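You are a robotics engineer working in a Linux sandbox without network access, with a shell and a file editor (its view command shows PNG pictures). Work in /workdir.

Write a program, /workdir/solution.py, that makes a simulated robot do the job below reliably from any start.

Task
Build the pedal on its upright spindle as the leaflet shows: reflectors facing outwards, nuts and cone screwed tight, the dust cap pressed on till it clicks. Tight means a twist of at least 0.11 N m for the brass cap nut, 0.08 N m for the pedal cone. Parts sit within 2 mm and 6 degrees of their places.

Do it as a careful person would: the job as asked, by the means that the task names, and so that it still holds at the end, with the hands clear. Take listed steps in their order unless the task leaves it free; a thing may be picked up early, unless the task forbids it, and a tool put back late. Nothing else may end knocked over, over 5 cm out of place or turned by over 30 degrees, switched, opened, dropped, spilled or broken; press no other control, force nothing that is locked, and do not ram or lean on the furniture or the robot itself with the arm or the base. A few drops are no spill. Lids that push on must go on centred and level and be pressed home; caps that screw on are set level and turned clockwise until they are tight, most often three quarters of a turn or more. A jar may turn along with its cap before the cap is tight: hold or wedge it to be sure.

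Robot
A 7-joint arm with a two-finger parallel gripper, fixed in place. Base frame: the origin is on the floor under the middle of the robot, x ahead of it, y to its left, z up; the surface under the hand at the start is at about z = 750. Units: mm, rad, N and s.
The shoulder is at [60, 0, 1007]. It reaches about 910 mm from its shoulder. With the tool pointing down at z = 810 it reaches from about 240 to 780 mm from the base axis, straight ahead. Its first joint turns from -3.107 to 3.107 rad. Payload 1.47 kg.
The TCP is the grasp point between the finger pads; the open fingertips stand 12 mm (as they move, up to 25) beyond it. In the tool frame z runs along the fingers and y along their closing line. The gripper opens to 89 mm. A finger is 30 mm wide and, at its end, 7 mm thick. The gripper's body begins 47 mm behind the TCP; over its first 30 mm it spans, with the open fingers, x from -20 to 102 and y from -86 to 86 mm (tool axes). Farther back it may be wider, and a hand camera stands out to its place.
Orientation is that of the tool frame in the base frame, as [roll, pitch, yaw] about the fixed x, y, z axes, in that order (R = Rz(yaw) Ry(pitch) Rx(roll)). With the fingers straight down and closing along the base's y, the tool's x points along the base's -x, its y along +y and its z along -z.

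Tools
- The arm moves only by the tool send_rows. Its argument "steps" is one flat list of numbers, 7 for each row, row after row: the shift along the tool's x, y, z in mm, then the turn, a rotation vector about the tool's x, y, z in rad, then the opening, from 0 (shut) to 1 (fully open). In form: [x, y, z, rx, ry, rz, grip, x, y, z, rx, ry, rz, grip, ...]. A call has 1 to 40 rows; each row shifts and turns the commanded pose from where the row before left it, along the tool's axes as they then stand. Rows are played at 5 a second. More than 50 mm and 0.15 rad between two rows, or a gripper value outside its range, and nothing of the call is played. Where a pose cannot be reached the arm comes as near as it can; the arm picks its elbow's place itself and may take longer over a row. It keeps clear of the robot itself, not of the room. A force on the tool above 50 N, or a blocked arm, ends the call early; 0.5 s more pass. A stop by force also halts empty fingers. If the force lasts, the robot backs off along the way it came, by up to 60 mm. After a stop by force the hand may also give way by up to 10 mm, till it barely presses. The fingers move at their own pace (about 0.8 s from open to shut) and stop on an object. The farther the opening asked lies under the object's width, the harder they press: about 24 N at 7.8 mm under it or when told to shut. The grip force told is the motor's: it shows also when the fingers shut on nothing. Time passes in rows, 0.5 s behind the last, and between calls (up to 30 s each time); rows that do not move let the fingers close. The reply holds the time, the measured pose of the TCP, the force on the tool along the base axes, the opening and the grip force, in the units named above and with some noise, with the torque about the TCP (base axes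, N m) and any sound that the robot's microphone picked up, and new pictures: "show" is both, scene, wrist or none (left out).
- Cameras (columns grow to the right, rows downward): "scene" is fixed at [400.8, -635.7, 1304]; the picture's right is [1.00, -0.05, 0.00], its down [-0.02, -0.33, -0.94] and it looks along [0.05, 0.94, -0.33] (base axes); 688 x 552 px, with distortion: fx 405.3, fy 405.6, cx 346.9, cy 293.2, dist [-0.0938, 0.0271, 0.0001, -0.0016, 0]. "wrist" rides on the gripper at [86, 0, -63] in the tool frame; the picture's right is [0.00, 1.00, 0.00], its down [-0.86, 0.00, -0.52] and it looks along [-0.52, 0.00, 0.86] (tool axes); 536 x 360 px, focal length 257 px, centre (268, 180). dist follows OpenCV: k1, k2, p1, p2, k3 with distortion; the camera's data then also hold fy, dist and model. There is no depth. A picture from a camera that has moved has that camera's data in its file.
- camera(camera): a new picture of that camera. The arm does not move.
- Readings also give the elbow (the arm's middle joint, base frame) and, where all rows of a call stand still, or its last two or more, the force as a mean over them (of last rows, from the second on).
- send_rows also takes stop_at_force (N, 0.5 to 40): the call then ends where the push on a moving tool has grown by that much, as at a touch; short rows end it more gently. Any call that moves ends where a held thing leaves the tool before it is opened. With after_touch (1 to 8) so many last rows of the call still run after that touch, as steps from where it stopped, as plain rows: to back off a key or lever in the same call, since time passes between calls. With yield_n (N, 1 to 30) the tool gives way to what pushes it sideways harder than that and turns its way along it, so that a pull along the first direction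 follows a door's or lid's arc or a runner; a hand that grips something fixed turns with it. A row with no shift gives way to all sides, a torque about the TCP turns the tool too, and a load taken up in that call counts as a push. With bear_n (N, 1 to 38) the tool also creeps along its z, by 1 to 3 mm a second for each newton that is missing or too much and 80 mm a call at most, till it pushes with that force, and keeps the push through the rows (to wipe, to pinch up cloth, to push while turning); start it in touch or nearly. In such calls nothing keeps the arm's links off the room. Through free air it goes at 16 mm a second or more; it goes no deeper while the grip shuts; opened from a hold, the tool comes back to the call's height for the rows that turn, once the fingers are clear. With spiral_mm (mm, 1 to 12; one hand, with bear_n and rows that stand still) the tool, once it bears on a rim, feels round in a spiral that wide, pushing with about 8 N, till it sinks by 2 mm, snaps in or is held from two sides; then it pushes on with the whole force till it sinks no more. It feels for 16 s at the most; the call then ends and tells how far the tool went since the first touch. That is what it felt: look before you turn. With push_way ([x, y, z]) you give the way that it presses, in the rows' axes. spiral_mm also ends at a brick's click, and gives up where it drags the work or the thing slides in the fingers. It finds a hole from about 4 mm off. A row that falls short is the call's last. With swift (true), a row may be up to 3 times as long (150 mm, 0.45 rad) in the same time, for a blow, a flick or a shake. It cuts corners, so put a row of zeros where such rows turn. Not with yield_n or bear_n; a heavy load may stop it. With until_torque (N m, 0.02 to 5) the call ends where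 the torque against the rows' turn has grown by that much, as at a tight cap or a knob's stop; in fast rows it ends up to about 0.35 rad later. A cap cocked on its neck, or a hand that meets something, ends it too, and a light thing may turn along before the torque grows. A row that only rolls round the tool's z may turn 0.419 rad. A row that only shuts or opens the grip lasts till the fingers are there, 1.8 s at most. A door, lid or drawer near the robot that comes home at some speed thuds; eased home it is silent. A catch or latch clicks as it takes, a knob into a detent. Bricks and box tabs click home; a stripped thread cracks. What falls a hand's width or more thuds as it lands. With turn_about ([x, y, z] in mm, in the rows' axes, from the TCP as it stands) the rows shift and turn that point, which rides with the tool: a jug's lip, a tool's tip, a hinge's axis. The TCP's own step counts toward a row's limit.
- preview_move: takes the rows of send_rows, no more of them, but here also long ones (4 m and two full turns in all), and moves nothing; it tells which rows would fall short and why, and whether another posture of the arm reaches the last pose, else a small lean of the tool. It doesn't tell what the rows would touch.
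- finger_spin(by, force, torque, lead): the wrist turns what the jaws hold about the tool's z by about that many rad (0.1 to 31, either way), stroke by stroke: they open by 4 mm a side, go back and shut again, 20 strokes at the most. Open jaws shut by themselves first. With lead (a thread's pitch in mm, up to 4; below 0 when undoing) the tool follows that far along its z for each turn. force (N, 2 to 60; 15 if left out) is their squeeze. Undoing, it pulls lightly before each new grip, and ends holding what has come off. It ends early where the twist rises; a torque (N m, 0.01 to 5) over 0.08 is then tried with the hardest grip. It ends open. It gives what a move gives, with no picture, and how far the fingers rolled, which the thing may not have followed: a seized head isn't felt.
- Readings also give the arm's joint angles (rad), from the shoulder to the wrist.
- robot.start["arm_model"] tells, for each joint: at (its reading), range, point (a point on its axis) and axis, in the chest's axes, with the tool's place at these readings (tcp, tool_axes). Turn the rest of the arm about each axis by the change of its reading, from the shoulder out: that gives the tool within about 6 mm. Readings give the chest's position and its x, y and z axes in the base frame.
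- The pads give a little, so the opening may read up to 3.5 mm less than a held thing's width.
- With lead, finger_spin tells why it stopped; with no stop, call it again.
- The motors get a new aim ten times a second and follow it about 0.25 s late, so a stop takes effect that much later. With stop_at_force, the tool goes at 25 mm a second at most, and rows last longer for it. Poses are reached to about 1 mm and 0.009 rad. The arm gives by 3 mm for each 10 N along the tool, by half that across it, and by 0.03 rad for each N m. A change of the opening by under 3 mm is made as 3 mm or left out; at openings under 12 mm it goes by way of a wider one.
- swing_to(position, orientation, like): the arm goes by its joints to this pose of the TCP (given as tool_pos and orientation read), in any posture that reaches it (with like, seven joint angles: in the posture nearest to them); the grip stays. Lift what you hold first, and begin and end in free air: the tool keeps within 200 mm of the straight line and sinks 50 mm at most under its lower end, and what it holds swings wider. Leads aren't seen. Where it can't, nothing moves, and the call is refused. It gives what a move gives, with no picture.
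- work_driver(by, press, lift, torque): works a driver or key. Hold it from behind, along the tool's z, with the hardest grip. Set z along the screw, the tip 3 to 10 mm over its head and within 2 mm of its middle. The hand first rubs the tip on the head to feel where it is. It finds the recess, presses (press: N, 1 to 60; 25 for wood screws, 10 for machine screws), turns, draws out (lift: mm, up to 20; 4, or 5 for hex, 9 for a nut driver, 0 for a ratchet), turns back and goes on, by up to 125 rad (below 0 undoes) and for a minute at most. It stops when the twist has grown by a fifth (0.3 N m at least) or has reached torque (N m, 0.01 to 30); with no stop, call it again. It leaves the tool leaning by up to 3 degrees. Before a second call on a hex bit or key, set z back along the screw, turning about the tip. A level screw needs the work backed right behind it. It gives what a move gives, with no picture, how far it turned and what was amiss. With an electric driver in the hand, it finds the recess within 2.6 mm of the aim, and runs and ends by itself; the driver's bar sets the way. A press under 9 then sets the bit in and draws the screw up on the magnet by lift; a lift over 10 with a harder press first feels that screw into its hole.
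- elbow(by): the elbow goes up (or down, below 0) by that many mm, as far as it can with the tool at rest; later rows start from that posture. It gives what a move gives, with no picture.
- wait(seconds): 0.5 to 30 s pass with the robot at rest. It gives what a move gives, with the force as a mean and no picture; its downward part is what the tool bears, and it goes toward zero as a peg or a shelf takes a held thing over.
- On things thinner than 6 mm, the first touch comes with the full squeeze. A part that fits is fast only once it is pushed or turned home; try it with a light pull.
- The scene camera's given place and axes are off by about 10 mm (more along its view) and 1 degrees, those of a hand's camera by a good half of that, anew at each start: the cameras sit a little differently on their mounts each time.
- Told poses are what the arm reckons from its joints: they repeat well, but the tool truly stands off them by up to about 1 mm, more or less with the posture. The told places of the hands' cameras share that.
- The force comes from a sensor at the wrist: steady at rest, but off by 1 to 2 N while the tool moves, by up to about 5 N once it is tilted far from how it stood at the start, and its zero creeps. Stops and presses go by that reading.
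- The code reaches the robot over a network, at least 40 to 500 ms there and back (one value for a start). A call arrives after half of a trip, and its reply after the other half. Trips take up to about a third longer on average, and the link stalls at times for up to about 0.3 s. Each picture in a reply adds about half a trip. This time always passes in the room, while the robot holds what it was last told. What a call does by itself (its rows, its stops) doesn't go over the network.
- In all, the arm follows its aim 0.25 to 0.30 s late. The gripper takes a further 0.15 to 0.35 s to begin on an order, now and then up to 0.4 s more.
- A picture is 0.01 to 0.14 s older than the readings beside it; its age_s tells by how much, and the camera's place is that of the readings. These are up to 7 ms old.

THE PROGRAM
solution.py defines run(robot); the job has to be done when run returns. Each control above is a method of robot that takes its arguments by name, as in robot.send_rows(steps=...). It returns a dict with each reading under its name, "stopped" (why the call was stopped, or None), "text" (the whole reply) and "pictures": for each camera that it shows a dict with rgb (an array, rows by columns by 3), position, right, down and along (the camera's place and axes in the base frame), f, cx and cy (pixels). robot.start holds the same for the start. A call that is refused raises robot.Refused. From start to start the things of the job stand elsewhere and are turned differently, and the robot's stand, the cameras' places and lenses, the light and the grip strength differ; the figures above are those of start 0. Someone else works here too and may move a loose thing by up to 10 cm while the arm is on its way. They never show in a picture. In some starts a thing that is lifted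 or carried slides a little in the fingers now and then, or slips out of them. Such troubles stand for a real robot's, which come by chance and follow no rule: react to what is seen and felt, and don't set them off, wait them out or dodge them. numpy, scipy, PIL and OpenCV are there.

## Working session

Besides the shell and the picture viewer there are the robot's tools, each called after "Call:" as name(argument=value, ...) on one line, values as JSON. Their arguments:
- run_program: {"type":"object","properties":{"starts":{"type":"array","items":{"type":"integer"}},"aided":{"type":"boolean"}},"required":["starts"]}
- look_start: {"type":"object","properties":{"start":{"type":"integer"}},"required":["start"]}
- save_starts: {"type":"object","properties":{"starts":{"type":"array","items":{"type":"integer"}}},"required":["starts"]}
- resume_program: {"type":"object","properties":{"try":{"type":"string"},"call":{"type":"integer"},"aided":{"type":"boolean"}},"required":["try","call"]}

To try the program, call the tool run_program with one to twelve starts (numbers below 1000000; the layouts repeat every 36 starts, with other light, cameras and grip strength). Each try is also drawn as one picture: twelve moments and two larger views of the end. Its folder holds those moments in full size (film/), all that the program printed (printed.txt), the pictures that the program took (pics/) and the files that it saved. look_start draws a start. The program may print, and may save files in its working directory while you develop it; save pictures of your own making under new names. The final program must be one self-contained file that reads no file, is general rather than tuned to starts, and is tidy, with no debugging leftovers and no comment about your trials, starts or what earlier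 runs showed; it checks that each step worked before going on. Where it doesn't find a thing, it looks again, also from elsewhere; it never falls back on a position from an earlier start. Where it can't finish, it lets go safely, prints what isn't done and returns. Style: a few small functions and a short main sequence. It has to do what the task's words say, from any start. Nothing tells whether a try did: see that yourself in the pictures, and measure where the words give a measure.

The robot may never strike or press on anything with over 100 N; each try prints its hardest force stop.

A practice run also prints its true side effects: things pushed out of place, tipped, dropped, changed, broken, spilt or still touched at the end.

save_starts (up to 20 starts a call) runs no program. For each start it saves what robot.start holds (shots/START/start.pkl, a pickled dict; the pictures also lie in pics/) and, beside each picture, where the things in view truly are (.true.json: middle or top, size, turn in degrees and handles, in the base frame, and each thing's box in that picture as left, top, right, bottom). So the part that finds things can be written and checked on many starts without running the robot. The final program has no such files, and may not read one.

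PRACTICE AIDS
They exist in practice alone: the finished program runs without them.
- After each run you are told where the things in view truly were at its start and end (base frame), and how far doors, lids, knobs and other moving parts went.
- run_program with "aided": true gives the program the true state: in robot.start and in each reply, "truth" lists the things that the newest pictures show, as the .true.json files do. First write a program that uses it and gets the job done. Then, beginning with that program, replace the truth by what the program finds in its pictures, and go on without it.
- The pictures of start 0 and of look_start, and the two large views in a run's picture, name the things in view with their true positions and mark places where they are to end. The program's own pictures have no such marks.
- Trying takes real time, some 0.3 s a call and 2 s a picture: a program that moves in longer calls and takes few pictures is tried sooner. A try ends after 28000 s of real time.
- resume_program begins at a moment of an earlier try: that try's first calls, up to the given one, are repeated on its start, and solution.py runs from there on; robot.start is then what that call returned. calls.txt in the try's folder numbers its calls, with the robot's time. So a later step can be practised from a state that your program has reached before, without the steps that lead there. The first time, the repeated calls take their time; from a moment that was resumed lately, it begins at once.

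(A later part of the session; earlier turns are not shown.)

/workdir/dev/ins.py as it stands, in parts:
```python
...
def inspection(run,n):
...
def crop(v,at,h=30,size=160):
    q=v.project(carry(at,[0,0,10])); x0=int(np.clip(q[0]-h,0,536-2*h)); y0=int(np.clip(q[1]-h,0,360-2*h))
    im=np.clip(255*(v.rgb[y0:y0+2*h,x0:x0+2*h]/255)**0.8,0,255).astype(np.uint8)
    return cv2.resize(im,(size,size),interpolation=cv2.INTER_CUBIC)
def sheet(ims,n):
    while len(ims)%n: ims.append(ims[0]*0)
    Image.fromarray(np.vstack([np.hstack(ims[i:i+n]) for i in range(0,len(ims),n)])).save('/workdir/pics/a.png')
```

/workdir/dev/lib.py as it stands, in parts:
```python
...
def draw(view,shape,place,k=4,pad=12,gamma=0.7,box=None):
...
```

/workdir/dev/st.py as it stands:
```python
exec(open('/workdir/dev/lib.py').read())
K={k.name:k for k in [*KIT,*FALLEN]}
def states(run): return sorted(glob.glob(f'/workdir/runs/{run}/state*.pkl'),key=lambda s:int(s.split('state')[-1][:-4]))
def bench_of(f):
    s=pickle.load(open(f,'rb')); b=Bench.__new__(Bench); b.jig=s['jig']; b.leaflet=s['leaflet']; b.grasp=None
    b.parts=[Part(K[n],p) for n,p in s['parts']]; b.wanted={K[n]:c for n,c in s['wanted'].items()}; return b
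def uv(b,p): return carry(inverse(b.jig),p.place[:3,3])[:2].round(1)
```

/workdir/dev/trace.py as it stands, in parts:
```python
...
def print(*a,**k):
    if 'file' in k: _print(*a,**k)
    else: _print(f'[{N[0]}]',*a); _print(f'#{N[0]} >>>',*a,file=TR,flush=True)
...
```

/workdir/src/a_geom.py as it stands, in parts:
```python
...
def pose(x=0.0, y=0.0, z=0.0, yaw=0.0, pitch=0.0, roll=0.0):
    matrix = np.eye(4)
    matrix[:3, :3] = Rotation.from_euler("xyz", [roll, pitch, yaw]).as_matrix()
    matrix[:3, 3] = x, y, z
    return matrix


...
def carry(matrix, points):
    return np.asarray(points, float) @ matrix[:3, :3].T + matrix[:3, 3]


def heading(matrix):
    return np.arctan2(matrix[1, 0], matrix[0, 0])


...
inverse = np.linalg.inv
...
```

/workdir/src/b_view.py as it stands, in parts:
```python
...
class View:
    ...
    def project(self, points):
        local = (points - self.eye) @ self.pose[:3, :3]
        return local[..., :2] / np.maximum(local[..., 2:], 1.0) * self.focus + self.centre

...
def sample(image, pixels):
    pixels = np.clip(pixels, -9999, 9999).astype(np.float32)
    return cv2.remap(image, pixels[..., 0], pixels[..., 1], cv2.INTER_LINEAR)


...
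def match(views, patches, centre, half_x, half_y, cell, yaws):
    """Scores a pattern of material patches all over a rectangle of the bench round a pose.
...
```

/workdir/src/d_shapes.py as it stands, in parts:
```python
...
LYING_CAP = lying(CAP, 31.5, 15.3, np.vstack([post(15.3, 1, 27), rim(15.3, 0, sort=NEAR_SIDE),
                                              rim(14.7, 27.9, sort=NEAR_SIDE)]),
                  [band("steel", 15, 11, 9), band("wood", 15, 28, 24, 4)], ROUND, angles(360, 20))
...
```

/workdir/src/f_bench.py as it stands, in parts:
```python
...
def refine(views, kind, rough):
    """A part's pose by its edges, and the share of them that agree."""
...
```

```bash
cd /workdir && cat src/g_hand.py
```

```text
# ---------------------------------------------------------------- taking and setting down

class Misfit(Trouble):
    """The part is in the fingers, but cannot be fitted as it is held."""


@dataclass
class Grasp:
    """A way to take a part. Once it is taken, hold is the part's pose in the tool's frame."""
    kind: Kind
    handle: Handle
    tool: np.ndarray
    opening: float
    in_sight: bool = True
    hold: np.ndarray = None


def room_for(bench, tool, opening, points):
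    """How far the hand keeps from these points at a pose, or 0 if it cannot get there."""
    if not (in_reach(tool) and in_reach(raised(tool, 90))):
        return 0
    points = points[norm((points - tool[:3, 3])[:, :2], axis=1) < 330]
    room = clearance(tool, opening, points)
    hover = within_reach(raised(tool, HOVER))
    way = [raised(tool, 12), raised(tool, 30), raised(tool, 80),
           *(hover + share * (bench.in_lane(hover) - hover) for share in (0, 0.3, 0.6))]
    return room * (room > 2 and all(clearance(step, opening, points) > 2 for step in way))


def in_sight(tool, part, points):
    """Whether the camera sees a part past these points."""
    middle = carry(part.place, part.kind.edges[:, :3].mean(0))
    way = carry(tool, CAMERA) - middle
    way /= norm(way)
    along = (points - middle) @ way
    return not ((along > 16) & (norm(np.cross(points - middle, way), axis=1) < 7)).any()


def grasps_of(part, to_fit):
    """All the ways to take a part, with their costs. There is one stance to fit it in."""
    for rank, handle in enumerate(part.kind.handles + part.kind.spares * (not to_fit)):
        spot, width = carry(part.place, [handle.x, 0, handle.z]), handle.width
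        for (lean, inset), yaw in product(handle.stances[:1 if to_fit else None], handle.yaws):
            tool = tool_pose(spot, heading(part.place) + yaw, lean) @ pose(inset, 0, -tip_of(width))
            cost = 0.5 * abs(twist_of(tool)) + 3 * abs(lean) + 0.1 * abs(inset) + 0.7 * rank
            for gap in (7, 4, 2.5):
                yield cost, gap - 1, Grasp(part.kind, handle, off_bench(tool, width), width + 2 * gap)


def plan_grasp(bench, part, points, to_fit):
    """The grasp that keeps best clear of the points, or None."""
    best, best_merit = None, -np.inf
    for cost, enough, grasp in sorted(grasps_of(part, to_fit), key=lambda item: item[0] - item[1]):
        if enough - cost <= best_merit:
            break
        room = min(room_for(bench, grasp.tool, grasp.opening, points), enough)
        if room:
            grasp.in_sight = part.kind in KIT and in_sight(grasp.tool, part, points)
            merit = room - cost - 2 * (not grasp.in_sight)
            if merit > best_merit:
                best, best_merit = grasp, merit
    return best


def sighted(view, kind, place, level, upright, turns=(0,)):
    """The pose of a part that a view shows near a place, and the share of its edges that agree.

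    Level and upright tell how far it may have moved in those directions.
    """
    spin = 0.05 * (kind in (FRAME, PLATE))
    off, share = max((fit([view], kind.edges, lambda values, _: place @ pose(*values), [0, 0, 0, turn],
                          [level, level, upright, spin], 3, (2.5, 2, 1.5, 1.5))
                      for turn in (turns if spin else (0,))), key=lambda result: result[1])
    NOTE("sighted", kind.name, off, share)
    return place @ pose(*off), share


def measure_hold(view, grasp, level, upright, turns=(0,)):
    """Notes how a view shows the part in the fingers. Returns whether it does show it."""
    place, share = sighted(view, grasp.kind, view.tool @ grasp.hold, level, upright, turns)
    if share > 0.2:
        grasp.hold = inverse(view.tool) @ place
    return share > 0.2


def take(bench, part, grasp):
    """Grips a part, measures how it sits in the fingers, and lifts it."""
    arm, width, place = bench.arm, grasp.handle.width, part.place
    arm.width = grasp.opening
    bench.travel(within_reach(raised(grasp.tool, HOVER)))
    bench.parts.remove(part)
    arm.go(raised(grasp.tool, 90))
    NOTE("take", part.kind.name, carry(inverse(bench.jig), place[:3, 3]), "lean", lean_of(grasp.tool), grasp.opening - width, grasp.in_sight)
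    if arm.move(raised(grasp.tool, 3), stop_at_force=5):
        raise Lost("something was in the way of the fingers")
    view = arm.look(grasp.tool)
    if grasp.in_sight:
        place, share = sighted(view, part.kind, place, 2, 0)
        if share < 0.2 or norm((place - part.place)[:3, 3]) > 4:
            raise Lost("the part is no longer where it stood")
    arm.hold(width)
    if len(part.kind.turns) == 1:
        place = pose(*place[:3, 3], heading(arm.tool))
    grasp.hold = inverse(arm.tool) @ place
    grasp.hold[1, 3] -= carry(grasp.hold, [grasp.handle.x, 0, 0])[1]
    if grasp.in_sight:
        measure_hold(arm.look(), grasp, 2, 0)
    bench.grasp = grasp
    arm.go(raised(arm.aim, 90))
    arm.go(within_reach(raised(arm.aim, HOVER - 90)))


def let_go(bench, opening=0):
    """Opens the fingers, at least till they are free, and rises clear of the work."""
    arm = bench.arm
    free = arm.reply["opening"] + 6 if arm.reply["gripper_force"] > 4 else arm.width
    arm.grip(min(max(opening, free), FULL_WIDTH))
    bench.grasp = None
    rise = max(BENCH + HOVER + 28 - arm.aim[2, 3], 0)
    arm.go(raised(arm.aim, min(rise, 90)))
    if rise > 90:
        arm.go(within_reach(raised(arm.aim, rise - 90)))


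def free_place(bench, grasp):
    """A pose on the bench where the held part can be set down and taken again."""
    here, points = bench.arm.tool @ grasp.hold, bench.obstacles(pedal=True)
    low = points[points[:, 2] < BENCH + 100, :2]
    spots = [carry(bench.jig, [x, side * y, 0]) for x in range(-80, 81, 20)
             for y in range(130, 371, 20) for side in (-1, 1)]
    spots.sort(key=lambda spot: 0.1 * norm((spot - here[:3, 3])[:2]) + 0.2 * abs(norm(spot[:2]) - 520)
               - min(norm(low - spot[:2], axis=1).min(), 110))
    for spot in spots[:40]:
        places = [pose(*spot, yaw) for yaw in np.radians(np.arange(0, 360, 30))]
        for place in sorted(places, key=lambda place: abs(twist_of(place @ inverse(grasp.hold)))):
            tool = off_bench(place @ inverse(grasp.hold), grasp.handle.width)
            if (room_for(bench, tool, grasp.opening, points) > 10
                    and plan_grasp(bench, Part(grasp.kind, place), points, to_fit=True)):
                return place
    raise Trouble("there is no free place on the bench")


def set_down(bench):
    """Sets the held part down on a free place, and looks at how it stands there."""
    arm, grasp = bench.arm, bench.grasp
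    place = free_place(bench, grasp)
    goal = off_bench(place @ inverse(grasp.hold), grasp.handle.width)
    bench.travel(within_reach(raised(goal, HOVER)))
    arm.go(raised(goal, 90))
    arm.lower(raised(goal, 90), np.r_[np.arange(10, 80, 10), np.arange(80, 95, 1.5)], 4)
    NOTE("set down", (arm.tool - goal)[:3, 3])
    let_go(bench, grasp.opening)
    bench.inspect(place)


def tip_over(bench):
    """Sets a fallen part down with the end to which the fingers point at the bottom."""
    grasp = bench.grasp
    half_turn = pose(yaw=np.pi * (inverse(grasp.hold)[0, 2] < 0))
    grasp.hold, grasp.kind = grasp.hold @ half_turn @ grasp.kind.tilt, grasp.kind.becomes
    set_down(bench)


def plan_drag(bench, top, points):
    """The way out of a corner for a part with this top, and the pose to press on it in."""
    low = points[points[:, 2] < top[2] + 25, :2]
    way = max((pose(yaw=yaw)[:3, 0] for yaw in angles(360, 15)), key=lambda way: sum(
        np.log(norm(low - (top + far * way)[:2], axis=1).min() + 1) for far in (4, 8, 16, 32, 48)))
    best, best_merit = None, -np.inf
    for ahead, yaw in product((0, 3, 6, 9), angles(360, 15)):
        tool = tool_pose(top + ahead * way, yaw) @ pose(z=-tip_of(0))
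        room = min(room_for(bench, pose(*far * way) @ tool, 0, points) for far in (0, 20, 40))
        merit = min(room, 4) - 0.2 * (ahead + abs(ahead * way @ tool[:3, 1]) + abs(twist_of(tool)))
        if room and merit > best_merit:
            best, best_merit = tool, merit
    return way, best


def drag(bench, part):
    """Draws a part out of a corner, with the shut fingertips on its top."""
    arm = bench.arm
    bench.parts.remove(part)
    way, tool = plan_drag(bench, carry(part.place, [0, 0, part.kind.solid[:, 2].max()]), bench.obstacles())
    if tool is None or part.kind is FRAME:
        raise Trouble(f"there is no room for the fingers at the {part.kind.name}")
    NOTE("drag", part.kind.name, bench.jig[:3, :3].T @ way, wrap(heading(tool) - heading(bench.jig)), carry(inverse(tool), part.place[:3, 3]))
    arm.width = 0.0
    bench.travel(within_reach(raised(tool, HOVER)))
    arm.go(raised(tool, 90))
    arm.lower(raised(tool, 90), np.r_[np.arange(10, 85, 10), np.arange(85, 94)], 2)
    arm.move(pose(*40 * way) @ arm.aim, step=4, bear_n=4)
    arm.go(raised(arm.tool, 20))
    let_go(bench)
    bench.inspect(pose(*34 * way) @ part.place)


def shift(bench, part, depth=0):
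    """Moves a part to a free place, or else a neighbour that is in the way."""
    grasp = plan_grasp(bench, part, bench.obstacles(), to_fit=False)
    if grasp:
        take(bench, part, grasp)
        return set_down(bench)
    others = sorted((other for other in bench.parts if other is not part),
                    key=lambda other: apart(other.place, part.place))
    for count in range(1, min(len(others), 4) + 1):
        rest = [carry(other.place, other.kind.solid) for other in others[count:] + [part]]
        if depth < 2 and plan_grasp(bench, part, np.vstack([bench.obstacles(False), *rest]), False):
            return shift(bench, others[count - 1], depth + 1)
    return drag(bench, part)


def clear_round_fixture(bench):
    """Shifts the parts that the growing pedal would keep the hand from."""
    points = bench.obstacles(loose=False, pedal=True)
    for _ in range(12):
        hemmed = [part for part in bench.parts if apart(part.place, bench.jig) < 170
                  and part.kind is not FRAME and not plan_grasp(bench, part, points, to_fit=True)]
        if not hemmed:
            break
        shift(bench, hemmed[0])


def fetch(bench, kind):
    """Takes a part of this kind in the way that it is fitted."""
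    for _ in range(10):
        parts = sorted((part for part in bench.parts if part.kind.upright is kind),
                       key=lambda part: apart(part.place, bench.jig))
        if not parts:
            raise Lost(f"the {kind.name} was not found")
        for part in parts:
            grasp = plan_grasp(bench, part, bench.obstacles(), to_fit=True)
            if grasp:
                take(bench, part, grasp)
                if part.kind is kind:
                    return
                tip_over(bench)
                break
        else:
            free = [part for part in parts if plan_grasp(bench, part, bench.obstacles(), to_fit=False)]
            shift(bench, (free or parts)[0])
    raise Trouble(f"the {kind.name} could not be taken")
```

```bash
cd /workdir && cat src/h_fit.py
```

```text
# ---------------------------------------------------------------- building the pedal

@dataclass
class Step:
    """A step of the leaflet. The pedal's frame has its x along the pedal.

    The part goes on at x, turned by one of the yaws, till its foot is at the height rest.
    It ends at the height home, by its own weight, screwed to a torque, or pressed.
    """
    name: str
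    kind: Kind
    x: float
    yaws: tuple
    rest: float
    home: float
    torque: float = 0.0


SLIDE_TURNS = (0, -0.05, 0.05, -0.1, 0.1)
STEPS = [
    Step("lower ball cage", CAGE, 0, EITHER_WAY, 68, 33.5),
    Step("frame", FRAME, 0, EITHER_WAY, 36, 36),
    Step("barrel", BARREL, 0, EITHER_WAY, 48.7, 48.7),
    Step("first rubber block", BLOCK, ROD_AT, (0,), 40, 40),
    Step("second rubber block", BLOCK, -ROD_AT, (np.pi,), 40, 40),
    Step("end plate", PLATE, 0, EITHER_WAY, 106, 106),
    Step("first cap nut", NUT, ROD_AT, (np.pi,), 115, 109.8, torque=0.11),
    Step("second cap nut", NUT, -ROD_AT, (0,), 115, 109.8, torque=0.11),
    Step("upper ball cage", CAGE, 0, EITHER_WAY, 117.3, 114.8),
    Step("cone", CONE, 0, (-np.pi / 2,), 127, 123, torque=0.08),
    Step("dust cap", CAP, 0, EITHER_WAY, 111.2, 110)]

# The material that a fitted part shows, on a ring of this radius and height.
SIGNS = {CAGE: ("brass", 7.5, 6.5), FRAME: ("steel", 9, 12), BARREL: ("steel", 4, 30),
         BLOCK: ("dark", 8, 66), PLATE: ("steel", 11, 12), NUT: ("brass", 4, 12),
         CONE: ("dark", 7, 10), CAP: ("steel", 8, 31)}


def seat_of(bench, step, height, yaw=None):
    return bench.jig @ pose(yaw=np.pi / 2) @ pose(step.x, 0, height, step.yaws[0] if yaw is None else yaw)


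def bring(bench, seat):
    """Carries the held part over its seat, and looks at how it sits in the fingers by then."""
    bench.travel(raised(seat @ inverse(bench.grasp.hold), BENCH + HOVER - seat[2, 3]))
    if not measure_hold(bench.arm.look(), bench.grasp, 0, 2, SLIDE_TURNS):
        raise Misfit("the part slid far in the fingers")


def insert(arm, grasp, seat):
    """Lowers the held part to its seat, feeling round for the hole where it meets a rim."""
    rest = seat[2, 3] - BENCH
    heights = np.r_[np.arange(136, max(rest, 112), -1.5), np.arange(110, rest + 4, -10),
                    np.arange(min(rest + 4, max(rest, 112)), rest - 3.1, -1.5)]
    top, deepest, count = SPINDLE_TOP + 3, None, 0
    arm.go(raised(seat, top - rest) @ inverse(grasp.hold))
    for attempt in range(45):
        aside = 0.4 * np.sqrt(count) * pose(yaw=2.4 * count)[:2, 0]
        arm.lower(pose(*aside, top - rest) @ seat @ inverse(grasp.hold),
                  top - heights[heights < top - 0.5], 5)
        touch = arm.tool
        if attempt % 6 == 0 and (touch @ grasp.hold)[2, 3] > seat[2, 3] + 1.8:
            measure_hold(arm.look(raised(touch, 1)), grasp, 0, 2, SLIDE_TURNS)
        *off, short = (touch @ grasp.hold - seat)[:3, 3]
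        NOTE("poke", count, np.r_[off, short])
        if short < 1.8:
            return
        if deepest and short < deepest - 1.5:
            seat, count = pose(*off) @ seat, -1
        deepest, count, top = min(deepest or short, short), count + 1, rest + short + 2.5
        if count > 30:
            break
    arm.go(raised(arm.aim, HOVER - top))
    raise Misfit("the part did not go on")


def turn(arm, start, axis, by, sink=0.0, **options):
    """Turns the tool clockwise about an upright axis, from a pose on."""
    shares = np.linspace(0, 1, int(by / 0.38) + 2)[1:]
    return arm.play([raised(spun(start, axis, -by * share), -sink * share) for share in shares],
                    swift=True, **options)


def take_anew(arm, start, axis, width):
    """Opens the fingers a little, turns them back to a pose, and closes them."""
    back = twist_of(start) - twist_of(arm.aim)
    poses = [spun(start, axis, -back * share) for share in np.linspace(1, 0, int(abs(back) / 0.38) + 2)]
    arm.play([arm.aim, *poses[1:], start, start], [width + 5] * (len(poses) + 1) + [width - 10],
             swift=True)


def tighten(arm, axis, reach, idle, torque):
    """Turns on in small steps while the thread resists. Returns the highest torque."""
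    peak = 0.0
    for count in range(int(reach / 0.07)):
        turn(arm, arm.aim, axis, 0.07)
        lever = (arm.tool[:3, 3] - axis) / 1000
        peak = max(peak, arm.reply["ft_torque"][2] - idle[3] + np.cross(lever, arm.force - idle[:3])[2])
        if peak > torque or (count > 6 and peak < 0.04):
            break
    return peak


def screw(bench, step, grasp, idle):
    """Screws the held part down, stroke by stroke, till it is tight."""
    arm = bench.arm
    width, stroke = grasp.handle.width, 2.1 if step.x else 2.8
    axis = (arm.tool @ grasp.hold)[:3, 3]
    twist = twist_of(arm.tool)
    first = np.clip(twist + stroke / 2, stroke - 2.6, 2.6)
    start = spun(tool_pose(arm.tool[:3, 3], heading(arm.tool)), axis, first - twist)
    start[2, 3] = bench.jig[2, 3] + step.home + grasp.handle.z + 0.5 + tip_of(width)
    turn(arm, arm.aim, axis, twist - first + stroke, 1.2, until_torque=0.1)
    peaks = []
    for _ in range(40):
        take_anew(arm, start, axis, width)
        if turn(arm, start, axis, stroke, 0.3, until_torque=0.07) or max(peaks[-1:], default=0) > 0.08:
            take_anew(arm, start, axis, width)
            peaks.append(tighten(arm, axis, stroke, idle, 1.4 * step.torque))
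            NOTE("tighten", _, peaks[-1])
            if peaks[-1] > 1.4 * step.torque or (len(peaks) > 3 and peaks[-1] > 1.15 * step.torque):
                return
        else:
            give = np.r_[(arm.force - idle[:3])[:2] / 15, 0]
            axis, start = axis + give, pose(*give) @ start
            NOTE("stroke", _, arm.force - idle[:3], quiet=True)
    raise Trouble("it did not become tight")


def press(bench, step, clicks):
    """Presses on the cap's top with the shut fingers, harder and harder till it clicks."""
    arm = bench.arm
    arm.grip(0)
    top = seat_of(bench, step, step.rest + 32 + tip_of(0))[:3, 3]
    goal = tool_pose(top, heading(arm.tool))
    arm.go(raised(goal, 6))
    idle = arm.force[2]
    arm.lower(raised(goal, 6), np.arange(1, 11), 4)
    for _ in range(20):
        NOTE("press", (arm.tool - goal)[:3, 3], arm.force, arm.clicks - clicks)
        if arm.clicks > clicks or arm.force[2] - idle > 44 or arm.play([raised(arm.aim, -1.5)]):
            break
    arm.go(raised(goal, 25))
    if arm.clicks == clicks:
        raise Trouble("the cap did not click")


def seated(bench, step, height):
    """Whether views from both ends of the pedal show the part's edges and material in its place."""
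    seat, edges = seat_of(bench, step, height), step.kind.edges
    yaws = sorted(heading(seat) + np.array(EITHER_WAY),
                  key=lambda yaw: abs(wrap(yaw - heading(bench.arm.tool))))
    bench.arm.width = 50.0
    above = *seat[:2, 3], BENCH + max(HOVER + 28, height + 75)
    views = [bench.look(tool_pose(above, yaw)) for yaw in yaws]
    top = min(height + edges[edges[:, 5] != UPRIGHT, 2].max(), SPINDLE_TOP)
    material, radius, z = SIGNS[step.kind]
    sign = carry(seat, rim(radius, z)[None, :, :3])
    likeness = max(sample(view.maps[material], view.project(sign)).mean() for view in views)
    for view in views:
        view.hide(carry(raised(bench.jig, top), column(5.5, SPINDLE_TOP - top)))
    _, share = fit(views, edges, lambda values, _: seat @ pose(*values), np.zeros(4),
                   [0.3, 0.3, 0, 0.01], 0, (2, 1.5))
    NOTE("seated", step.name, share, likeness, share * likeness)
    return share * likeness > 0.16


def seat_part(bench, step, grasp):
    """Puts the held part on its seat. One that slips and lands there is gripped again."""
    arm, release = bench.arm, inverse(grasp.hold)
    seat = min((seat_of(bench, step, step.rest, yaw) for yaw in step.yaws),
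               key=lambda seat: abs(twist_of(seat @ release)))
    try:
        bring(bench, seat)
        insert(arm, grasp, seat)
    except Lost:
        let_go(bench, grasp.opening)
        if not seated(bench, step, step.rest if step.torque else step.home):
            raise
        if step.torque:
            arm.width = grasp.opening
            bench.travel(raised(seat @ release, 40))
            arm.go(seat @ release)
            arm.hold(grasp.handle.width)
    bench.grasp = None


def put_on(bench, step):
    """Does one step of the leaflet, and checks it."""
    arm = bench.arm
    fetch(bench, step.kind)
    grasp, clicks, idle = bench.grasp, arm.clicks, np.r_[arm.force, arm.reply["ft_torque"][2]]
    seat_part(bench, step, grasp)
    if step.torque:
        screw(bench, step, grasp, idle)
    let_go(bench, grasp.handle.width + 6)
    if step.kind is CAP:
        press(bench, step, clicks)
    if not seated(bench, step, step.home):
        raise Lost(f"the {step.name} is not in its place")
    bench.wanted[step.kind] -= 1


def persist(bench, action, *arguments):
    """Does something, and tries again where a part went astray or sat badly in the fingers."""
    lost = False
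    for _ in range(7):
        try:
            if lost:
                let_go(bench)
                bench.survey()
                lost = False
            if bench.grasp:
                set_down(bench)
            return action(bench, *arguments)
        except Misfit as trouble:
            print(f"Taking the part anew: {trouble}.")
        except Lost as trouble:
            print(f"Looking again: {trouble}.")
            lost = True
    raise Trouble("too many attempts failed")


def withdraw(bench):
    """Sets down what the hand still holds, opens it and takes it clear of the work."""
    if bench.grasp:
        set_down(bench)
    let_go(bench)
    bench.arm.go(within_reach(raised(bench.arm.aim, 60)))


def run(robot):
    bench, to_do = None, list(STEPS)
    try:
        bench = Bench(Arm(robot))
        bench.survey()
        for step in STEPS:
            MARK(bench, step)
            if step.kind is FRAME:
                persist(bench, clear_round_fixture)
            persist(bench, put_on, step)
            to_do.remove(step)
        print("The pedal is built.")
    except (Trouble, robot.Refused) as trouble:
        print(f"Stopped: {trouble}. Not done: {', '.join(step.name for step in to_do)}.")
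    if bench:
        with suppress(Trouble, robot.Refused):
            withdraw(bench)
```

```bash
cd /workdir && ls dev && cat dev/t_x.py dev/t_fall.py dev/ins.py dev/two.sh dev/t_up.py; ls runs | tail -30
```

```text
ba.py
base.py
cal6.py
chroma.py
dims1.py
dims2.py
exp.py
fallen.py
from.sh
geo.py
go.sh
ins.py
lib.py
mont.py
res.sh
run_drop.py
run_from.py
run_survey.py
run_x.py
show.py
st.py
sub.py
sum.py
t_cal.py
t_crop.py
t_det.py
t_fall.py
t_find.py
t_finger.py
t_fix.py
t_grip.py
t_map.py
t_near.py
t_rigid.py
t_seat.py
t_seat2.py
t_seat3.py
t_seat4.py
t_slide.py
t_stance.py
t_up.py
t_x.py
trace.py
two.sh
x.sh
exec(open('/workdir/dev/ins.py').read())
ims=[]
for run,n in [('043_start65',466),('043_start65',529),('043_start65',549),('043_start65',595),('043_start67',585),('043_start67',600),('043_start67',685),('043_start70',573),('043_start70',677),('043_start67',375),('043_start65',572),('043_start65',617)]:
    b,V,at,tr=inspection(run,n); res=[]
    for kind in [*KIT,*FALLEN]:
        for score,rough in match(V,kind.patches,at,16,16,1,kind.turns)[:1]:
            if score>0.55:
                found,share=refine(V,kind,rough); res.append((score*share,score,share,kind,found))
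    res.sort(key=lambda r:-r[0])
    print(run,n,tr and (tr[0]['yaw'],tr[0]['tilt']),' | '.join(f"{k.name} {a:.2f} {s:.2f} y{np.degrees(heading(p)):.0f}" for m,a,s,k,p in res[:3]))
    ims+=[crop(v,at,26) for v in V]
sheet(ims,9)
exec(open('/workdir/dev/fallen.py').read())
from PIL import Image
C=cases(sys.argv[2] if len(sys.argv)>2 else '038_*'); C.sort(key=lambda c:c['kind'].name); ims=[]
for i,c in list(enumerate(C))[int(sys.argv[1])::2]:
    V=views_of(c); b=Bench.__new__(Bench); b.jig=c['jig']; b.leaflet=None; b.wanted=dict(KIT)
    for v in V: b.masked(v)
    res=[]; at=pose(*c['x']['centre'][:2],BENCH)
    for kind in [*KIT,*FALLEN]:
        for score,rough in match(V,kind.patches,at,16,16,1,kind.turns)[:1]:
            if score>0.55:
                found,share=refine(V,kind,rough); res.append((score*share,score,share,kind,found))
    res.sort(key=lambda r:-r[0])
    print(i,c['run'][9:],c['kind'].name[-5:],c['x']['tilt'],'|',' | '.join(f"{k.name.replace('lying','L').replace('inverted','I').split()[0][0] if k.becomes else 'U'} {k.name[-4:]} {a:.2f} {s:.2f} d{norm((p-at)[:2,3]):.0f}" for m,a,s,k,p in res[:3]))
    if res:
        m,a,s,k,p=res[0]; v=V[1]; q=v.project(carry(at,[0,0,10])); h=60 if c['kind'] in(FRAME,BLOCK,BARREL) else 30
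        x0=int(np.clip(q[0]-h,0,536-2*h)); y0=int(np.clip(q[1]-h,0,360-2*h))
        im=draw(v,k.edges,p@k.edge_frame,90/h,box=(x0,y0,x0+2*h,y0+2*h)); cv2.putText(im,f"{i}",(2,11),0,0.4,(255,255,0),1); ims.append((i,im))
pickle.dump(ims,open(f'/tmp/ims{sys.argv[1]}.pkl','wb'))
exec(open('/workdir/dev/st.py').read())
from PIL import Image
_C={}
def inspection(run,n):
    if run not in _C: _C[run]=(load(f'/workdir/runs/{run}/log.pkl'),CAM[0])
    (L,jig,m,T),CAM[0]=_C[run]
    rs=[r for t,r in L if t!='jig' and r['n']<=n][-3:]
    l=[l for l in open(f'/workdir/runs/{run}/trace.txt') if l.startswith(f'#{n} inspect')][0]
    at=jig@pose(*np.array(re.search(r'\[(.*?)\]',l)[1].split(),float)); at=pose(*at[:3,3])
    b=bench_of([f for f in states(run) if int(f.split('state')[-1][:-4])<=max(n,130)][-1])
    V=[b.masked(mk(r,m)) for r in rs]
    tr=[x for r in rs for x in r.get('truth',[]) if norm(at[:2,3]-x['centre'][:2])<25]
    return b,V,at,tr[:1]
def crop(v,at,h=30,size=160):
    q=v.project(carry(at,[0,0,10])); x0=int(np.clip(q[0]-h,0,536-2*h)); y0=int(np.clip(q[1]-h,0,360-2*h))
    im=np.clip(255*(v.rgb[y0:y0+2*h,x0:x0+2*h]/255)**0.8,0,255).astype(np.uint8)
    return cv2.resize(im,(size,size),interpolation=cv2.INTER_CUBIC)
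def sheet(ims,n):
    while len(ims)%n: ims.append(ims[0]*0)
    Image.fromarray(np.vstack([np.hstack(ims[i:i+n]) for i in range(0,len(ims),n)])).save('/workdir/pics/a.png')
#!/bin/sh
# two.sh script args : run halves in parallel, merge output and pictures
cd /workdir; s=$1; shift; export OMP_NUM_THREADS=1 OPENBLAS_NUM_THREADS=1; rm -f /tmp/ims?.pkl
python3 $s 0 "$@" > /tmp/o0.txt 2>&1 & python3 $s 1 "$@" > /tmp/o1.txt 2>&1; wait; cat /tmp/o0.txt /tmp/o1.txt | sort -n -s -k1,1
python3 - <<'F'
import pickle,glob,numpy as np
from PIL import Image
ims=[im for i,im in sorted((x for f in glob.glob('/tmp/ims?.pkl') for x in pickle.load(open(f,'rb'))),key=lambda x:x[0])]
if ims:
    n=1440//ims[0].shape[1]
    while len(ims)%n: ims.append(ims[0]*0)
    Image.fromarray(np.vstack([np.hstack(ims[i:i+n]) for i in range(0,len(ims),n)])).save('/workdir/pics/a.png')
F
exec(open('/workdir/dev/fallen.py').read())
i=0
for f in sorted(glob.glob('/workdir/runs/036_start*/log.pkl'))[int(sys.argv[1])::2][:int(sys.argv[2])]:
    L,jig,m,T=load(f); rs=[r for t,r in L if t.startswith('find') and 'close_views' in t]
    st=pickle.load(open(sorted(glob.glob(f[:-7]+'state*.pkl'),key=lambda s:int(s.split('state')[1][:-4]))[0],'rb'))
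    K={k.name:k for k in KIT}
    for name,place in st['parts']:
        g=min(range(0,len(rs)-2,3),key=lambda j:norm(np.mean([r['tool_pos'][:2] for r in rs[j:j+3]],0)-place[:2,3]))
        V=[mk(r,m) for r in rs[g:g+3]]; b=Bench.__new__(Bench); b.jig=jig; b.leaflet=st['leaflet']; b.wanted=dict(KIT)
        for v in V: b.masked(v)
        res=[]; at=pose(*place[:3,3])
        for kind in [K[name],*FALLEN]:
            for score,rough in match(V,kind.patches,at,8,8,1,kind.turns)[:1]:
                if score>0.6:
                    found,share=refine(V,kind,rough); res.append((score*share,score,share,kind,found))
        u=[r for r in res if r[3] is K[name]]; o=sorted([r for r in res if r[3] is not K[name]],key=lambda r:-r[0])
        print(list(KIT).index(K[name]),name[-5:],f"{u[0][0]:.2f}" if u else None, o and f"{o[0][3].name[:2]}-{o[0][3].name[-4:]} {o[0][0]:.2f}")
038_start24
038_start25
038_start26
039_start18
040_start50
040_start51
040_start52
040_start53
040_start54
040_start55
040_start56
040_start57
040_start58
040_start59
040_start60
040_start61
041_start54
042_start54
043_start62
043_start63
043_start64
043_start65
043_start66
043_start67
043_start68
043_start69
043_start70
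043_start71
043_start88
043_start90
```

```bash
cd /workdir && cat dev/fallen.py dev/st.py && cat > dev/t_x.py <<'E'
exec(open('/workdir/dev/ins.py').read())
ims=[]
for run,n in [('043_start65',466),('043_start65',529),('043_start65',549),('043_start65',595),('043_start67',585),('043_start67',600),('043_start67',685)]:
    b,V,at,tr=inspection(run,n); kind=LYING_CAP
    score,rough=match(V,kind.patches,at,16,16,1,kind.turns)[0]
    found,share=refine(V,kind,rough)
    out=[]
    for p in (found,found@pose(yaw=np.pi)):
        disc=np.array([[(15.75,r*np.cos(a),15.3+r*np.sin(a)) for r in (2,5,8) for a in np.arange(0,6.28,0.5)]])
        vals=[]
        for v in V:
            e=carry(inverse(p),v.eye); 
            vals.append((round(e[0]),*[round(float(sample(v.maps[m],v.project(carry(p,disc))).mean()),2) for m in('hole','shade','wood')]))
        out.append([x for x in vals if x[0]>20])
    print(run,n,tr and (tr[0]['yaw'],tr[0]['tilt']),f"{score:.2f} {share:.2f} y{np.degrees(heading(found)):.0f}",out)
    for v in V:
        q=v.project(carry(at,[0,0,10])); h=36
        x0=int(np.clip(q[0]-h,0,536-2*h)); y0=int(np.clip(q[1]-h,0,360-2*h))
        ims.append(crop(v,at,h,216))
        ims.append(draw(v,kind.edges,found@kind.edge_frame,3,box=(x0,y0,x0+2*h,y0+2*h)))
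sheet(ims,6)
E
python3 dev/t_x.py
```

```text
exec(open('/workdir/dev/lib.py').read())
import collections
def cases(pat='038_*'):
    out=[]
    for f in sorted(glob.glob(f'/workdir/runs/{pat}/log.pkl')):
        L,jig,m,T=load(f); G=collections.defaultdict(list)
        for t,r in L:
            if t.startswith('close '): G[t.split(':')[0]].append(r)
        sweep=[r for t,r in L if t.startswith('fallen')]
        for t,rs in G.items():
            w=t.split(); name=' '.join(w[1:-2]); xy=np.array(w[-2:],float)
            c=[x for r in rs for x in r.get('truth',[]) if x['name']==name]
            c.sort(key=lambda x:norm(xy-x['centre'][:2]))
            if not c: c=[dict(name=name,centre=[*xy,760],tilt=-1,yaw=0)]
            if c and len(rs)==3: out.append(dict(run=f.split('/')[-2],jig=jig,m=m,cam=CAM[0],rs=rs,x=c[0],kind=NAMES[name],sweep=sweep))
    return out
def views_of(c,key='rs'):
    CAM[0]=c['cam']; return [mk(r,c['m']) for r in c[key]]
exec(open('/workdir/dev/lib.py').read())
K={k.name:k for k in [*KIT,*FALLEN]}
def states(run): return sorted(glob.glob(f'/workdir/runs/{run}/state*.pkl'),key=lambda s:int(s.split('state')[-1][:-4]))
def bench_of(f):
    s=pickle.load(open(f,'rb')); b=Bench.__new__(Bench); b.jig=s['jig']; b.leaflet=s['leaflet']; b.grasp=None
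    b.parts=[Part(K[n],p) for n,p in s['parts']]; b.wanted={K[n]:c for n,c in s['wanted'].items()}; return b
def uv(b,p): return carry(inverse(b.jig),p.place[:3,3])[:2].round(1)
043_start65 466 (107.0, 90) 1.00 0.74 y16 [[(67, 0.83, 0.95, 0.01)], [(29, 0.02, 0.91, 1.0), (74, 0.03, 0.85, 1.0)]]
043_start65 529 (-95.0, 90) 1.00 0.79 y175 [[(62, 0.0, 0.65, 0.83), (23, 0.0, 0.31, 0.09)], [(79, 0.28, 0.69, 0.24)]]
043_start65 549 (-91.0, 90) 1.00 0.77 y179 [[(40, 0.0, 0.79, 0.35), (47, 0.01, 0.92, 0.68)], [(83, 0.22, 0.59, 0.21)]]
043_start65 595 (-90.0, 90) 1.00 0.78 y-180 [[(41, 0.22, 0.73, 0.03), (45, 0.62, 0.98, 0.03)], [(84, 0.23, 1.0, 1.0)]]
043_start67 585 (50.0, 90) 0.99 0.79 y-40 [[(76, 0.05, 0.93, 0.81)], [(75, 0.38, 0.71, 0.17)]]
043_start67 600 (50.0, 90) 0.99 0.77 y-41 [[(71, 0.01, 0.89, 0.85)], [(80, 0.38, 0.73, 0.17)]]
043_start67 685 (-60.0, 90) 0.99 0.78 y-150 [[(42, 0.39, 0.83, 0.05), (45, 0.44, 0.87, 0.02)], [(88, 0.27, 1.0, 0.99)]]
```

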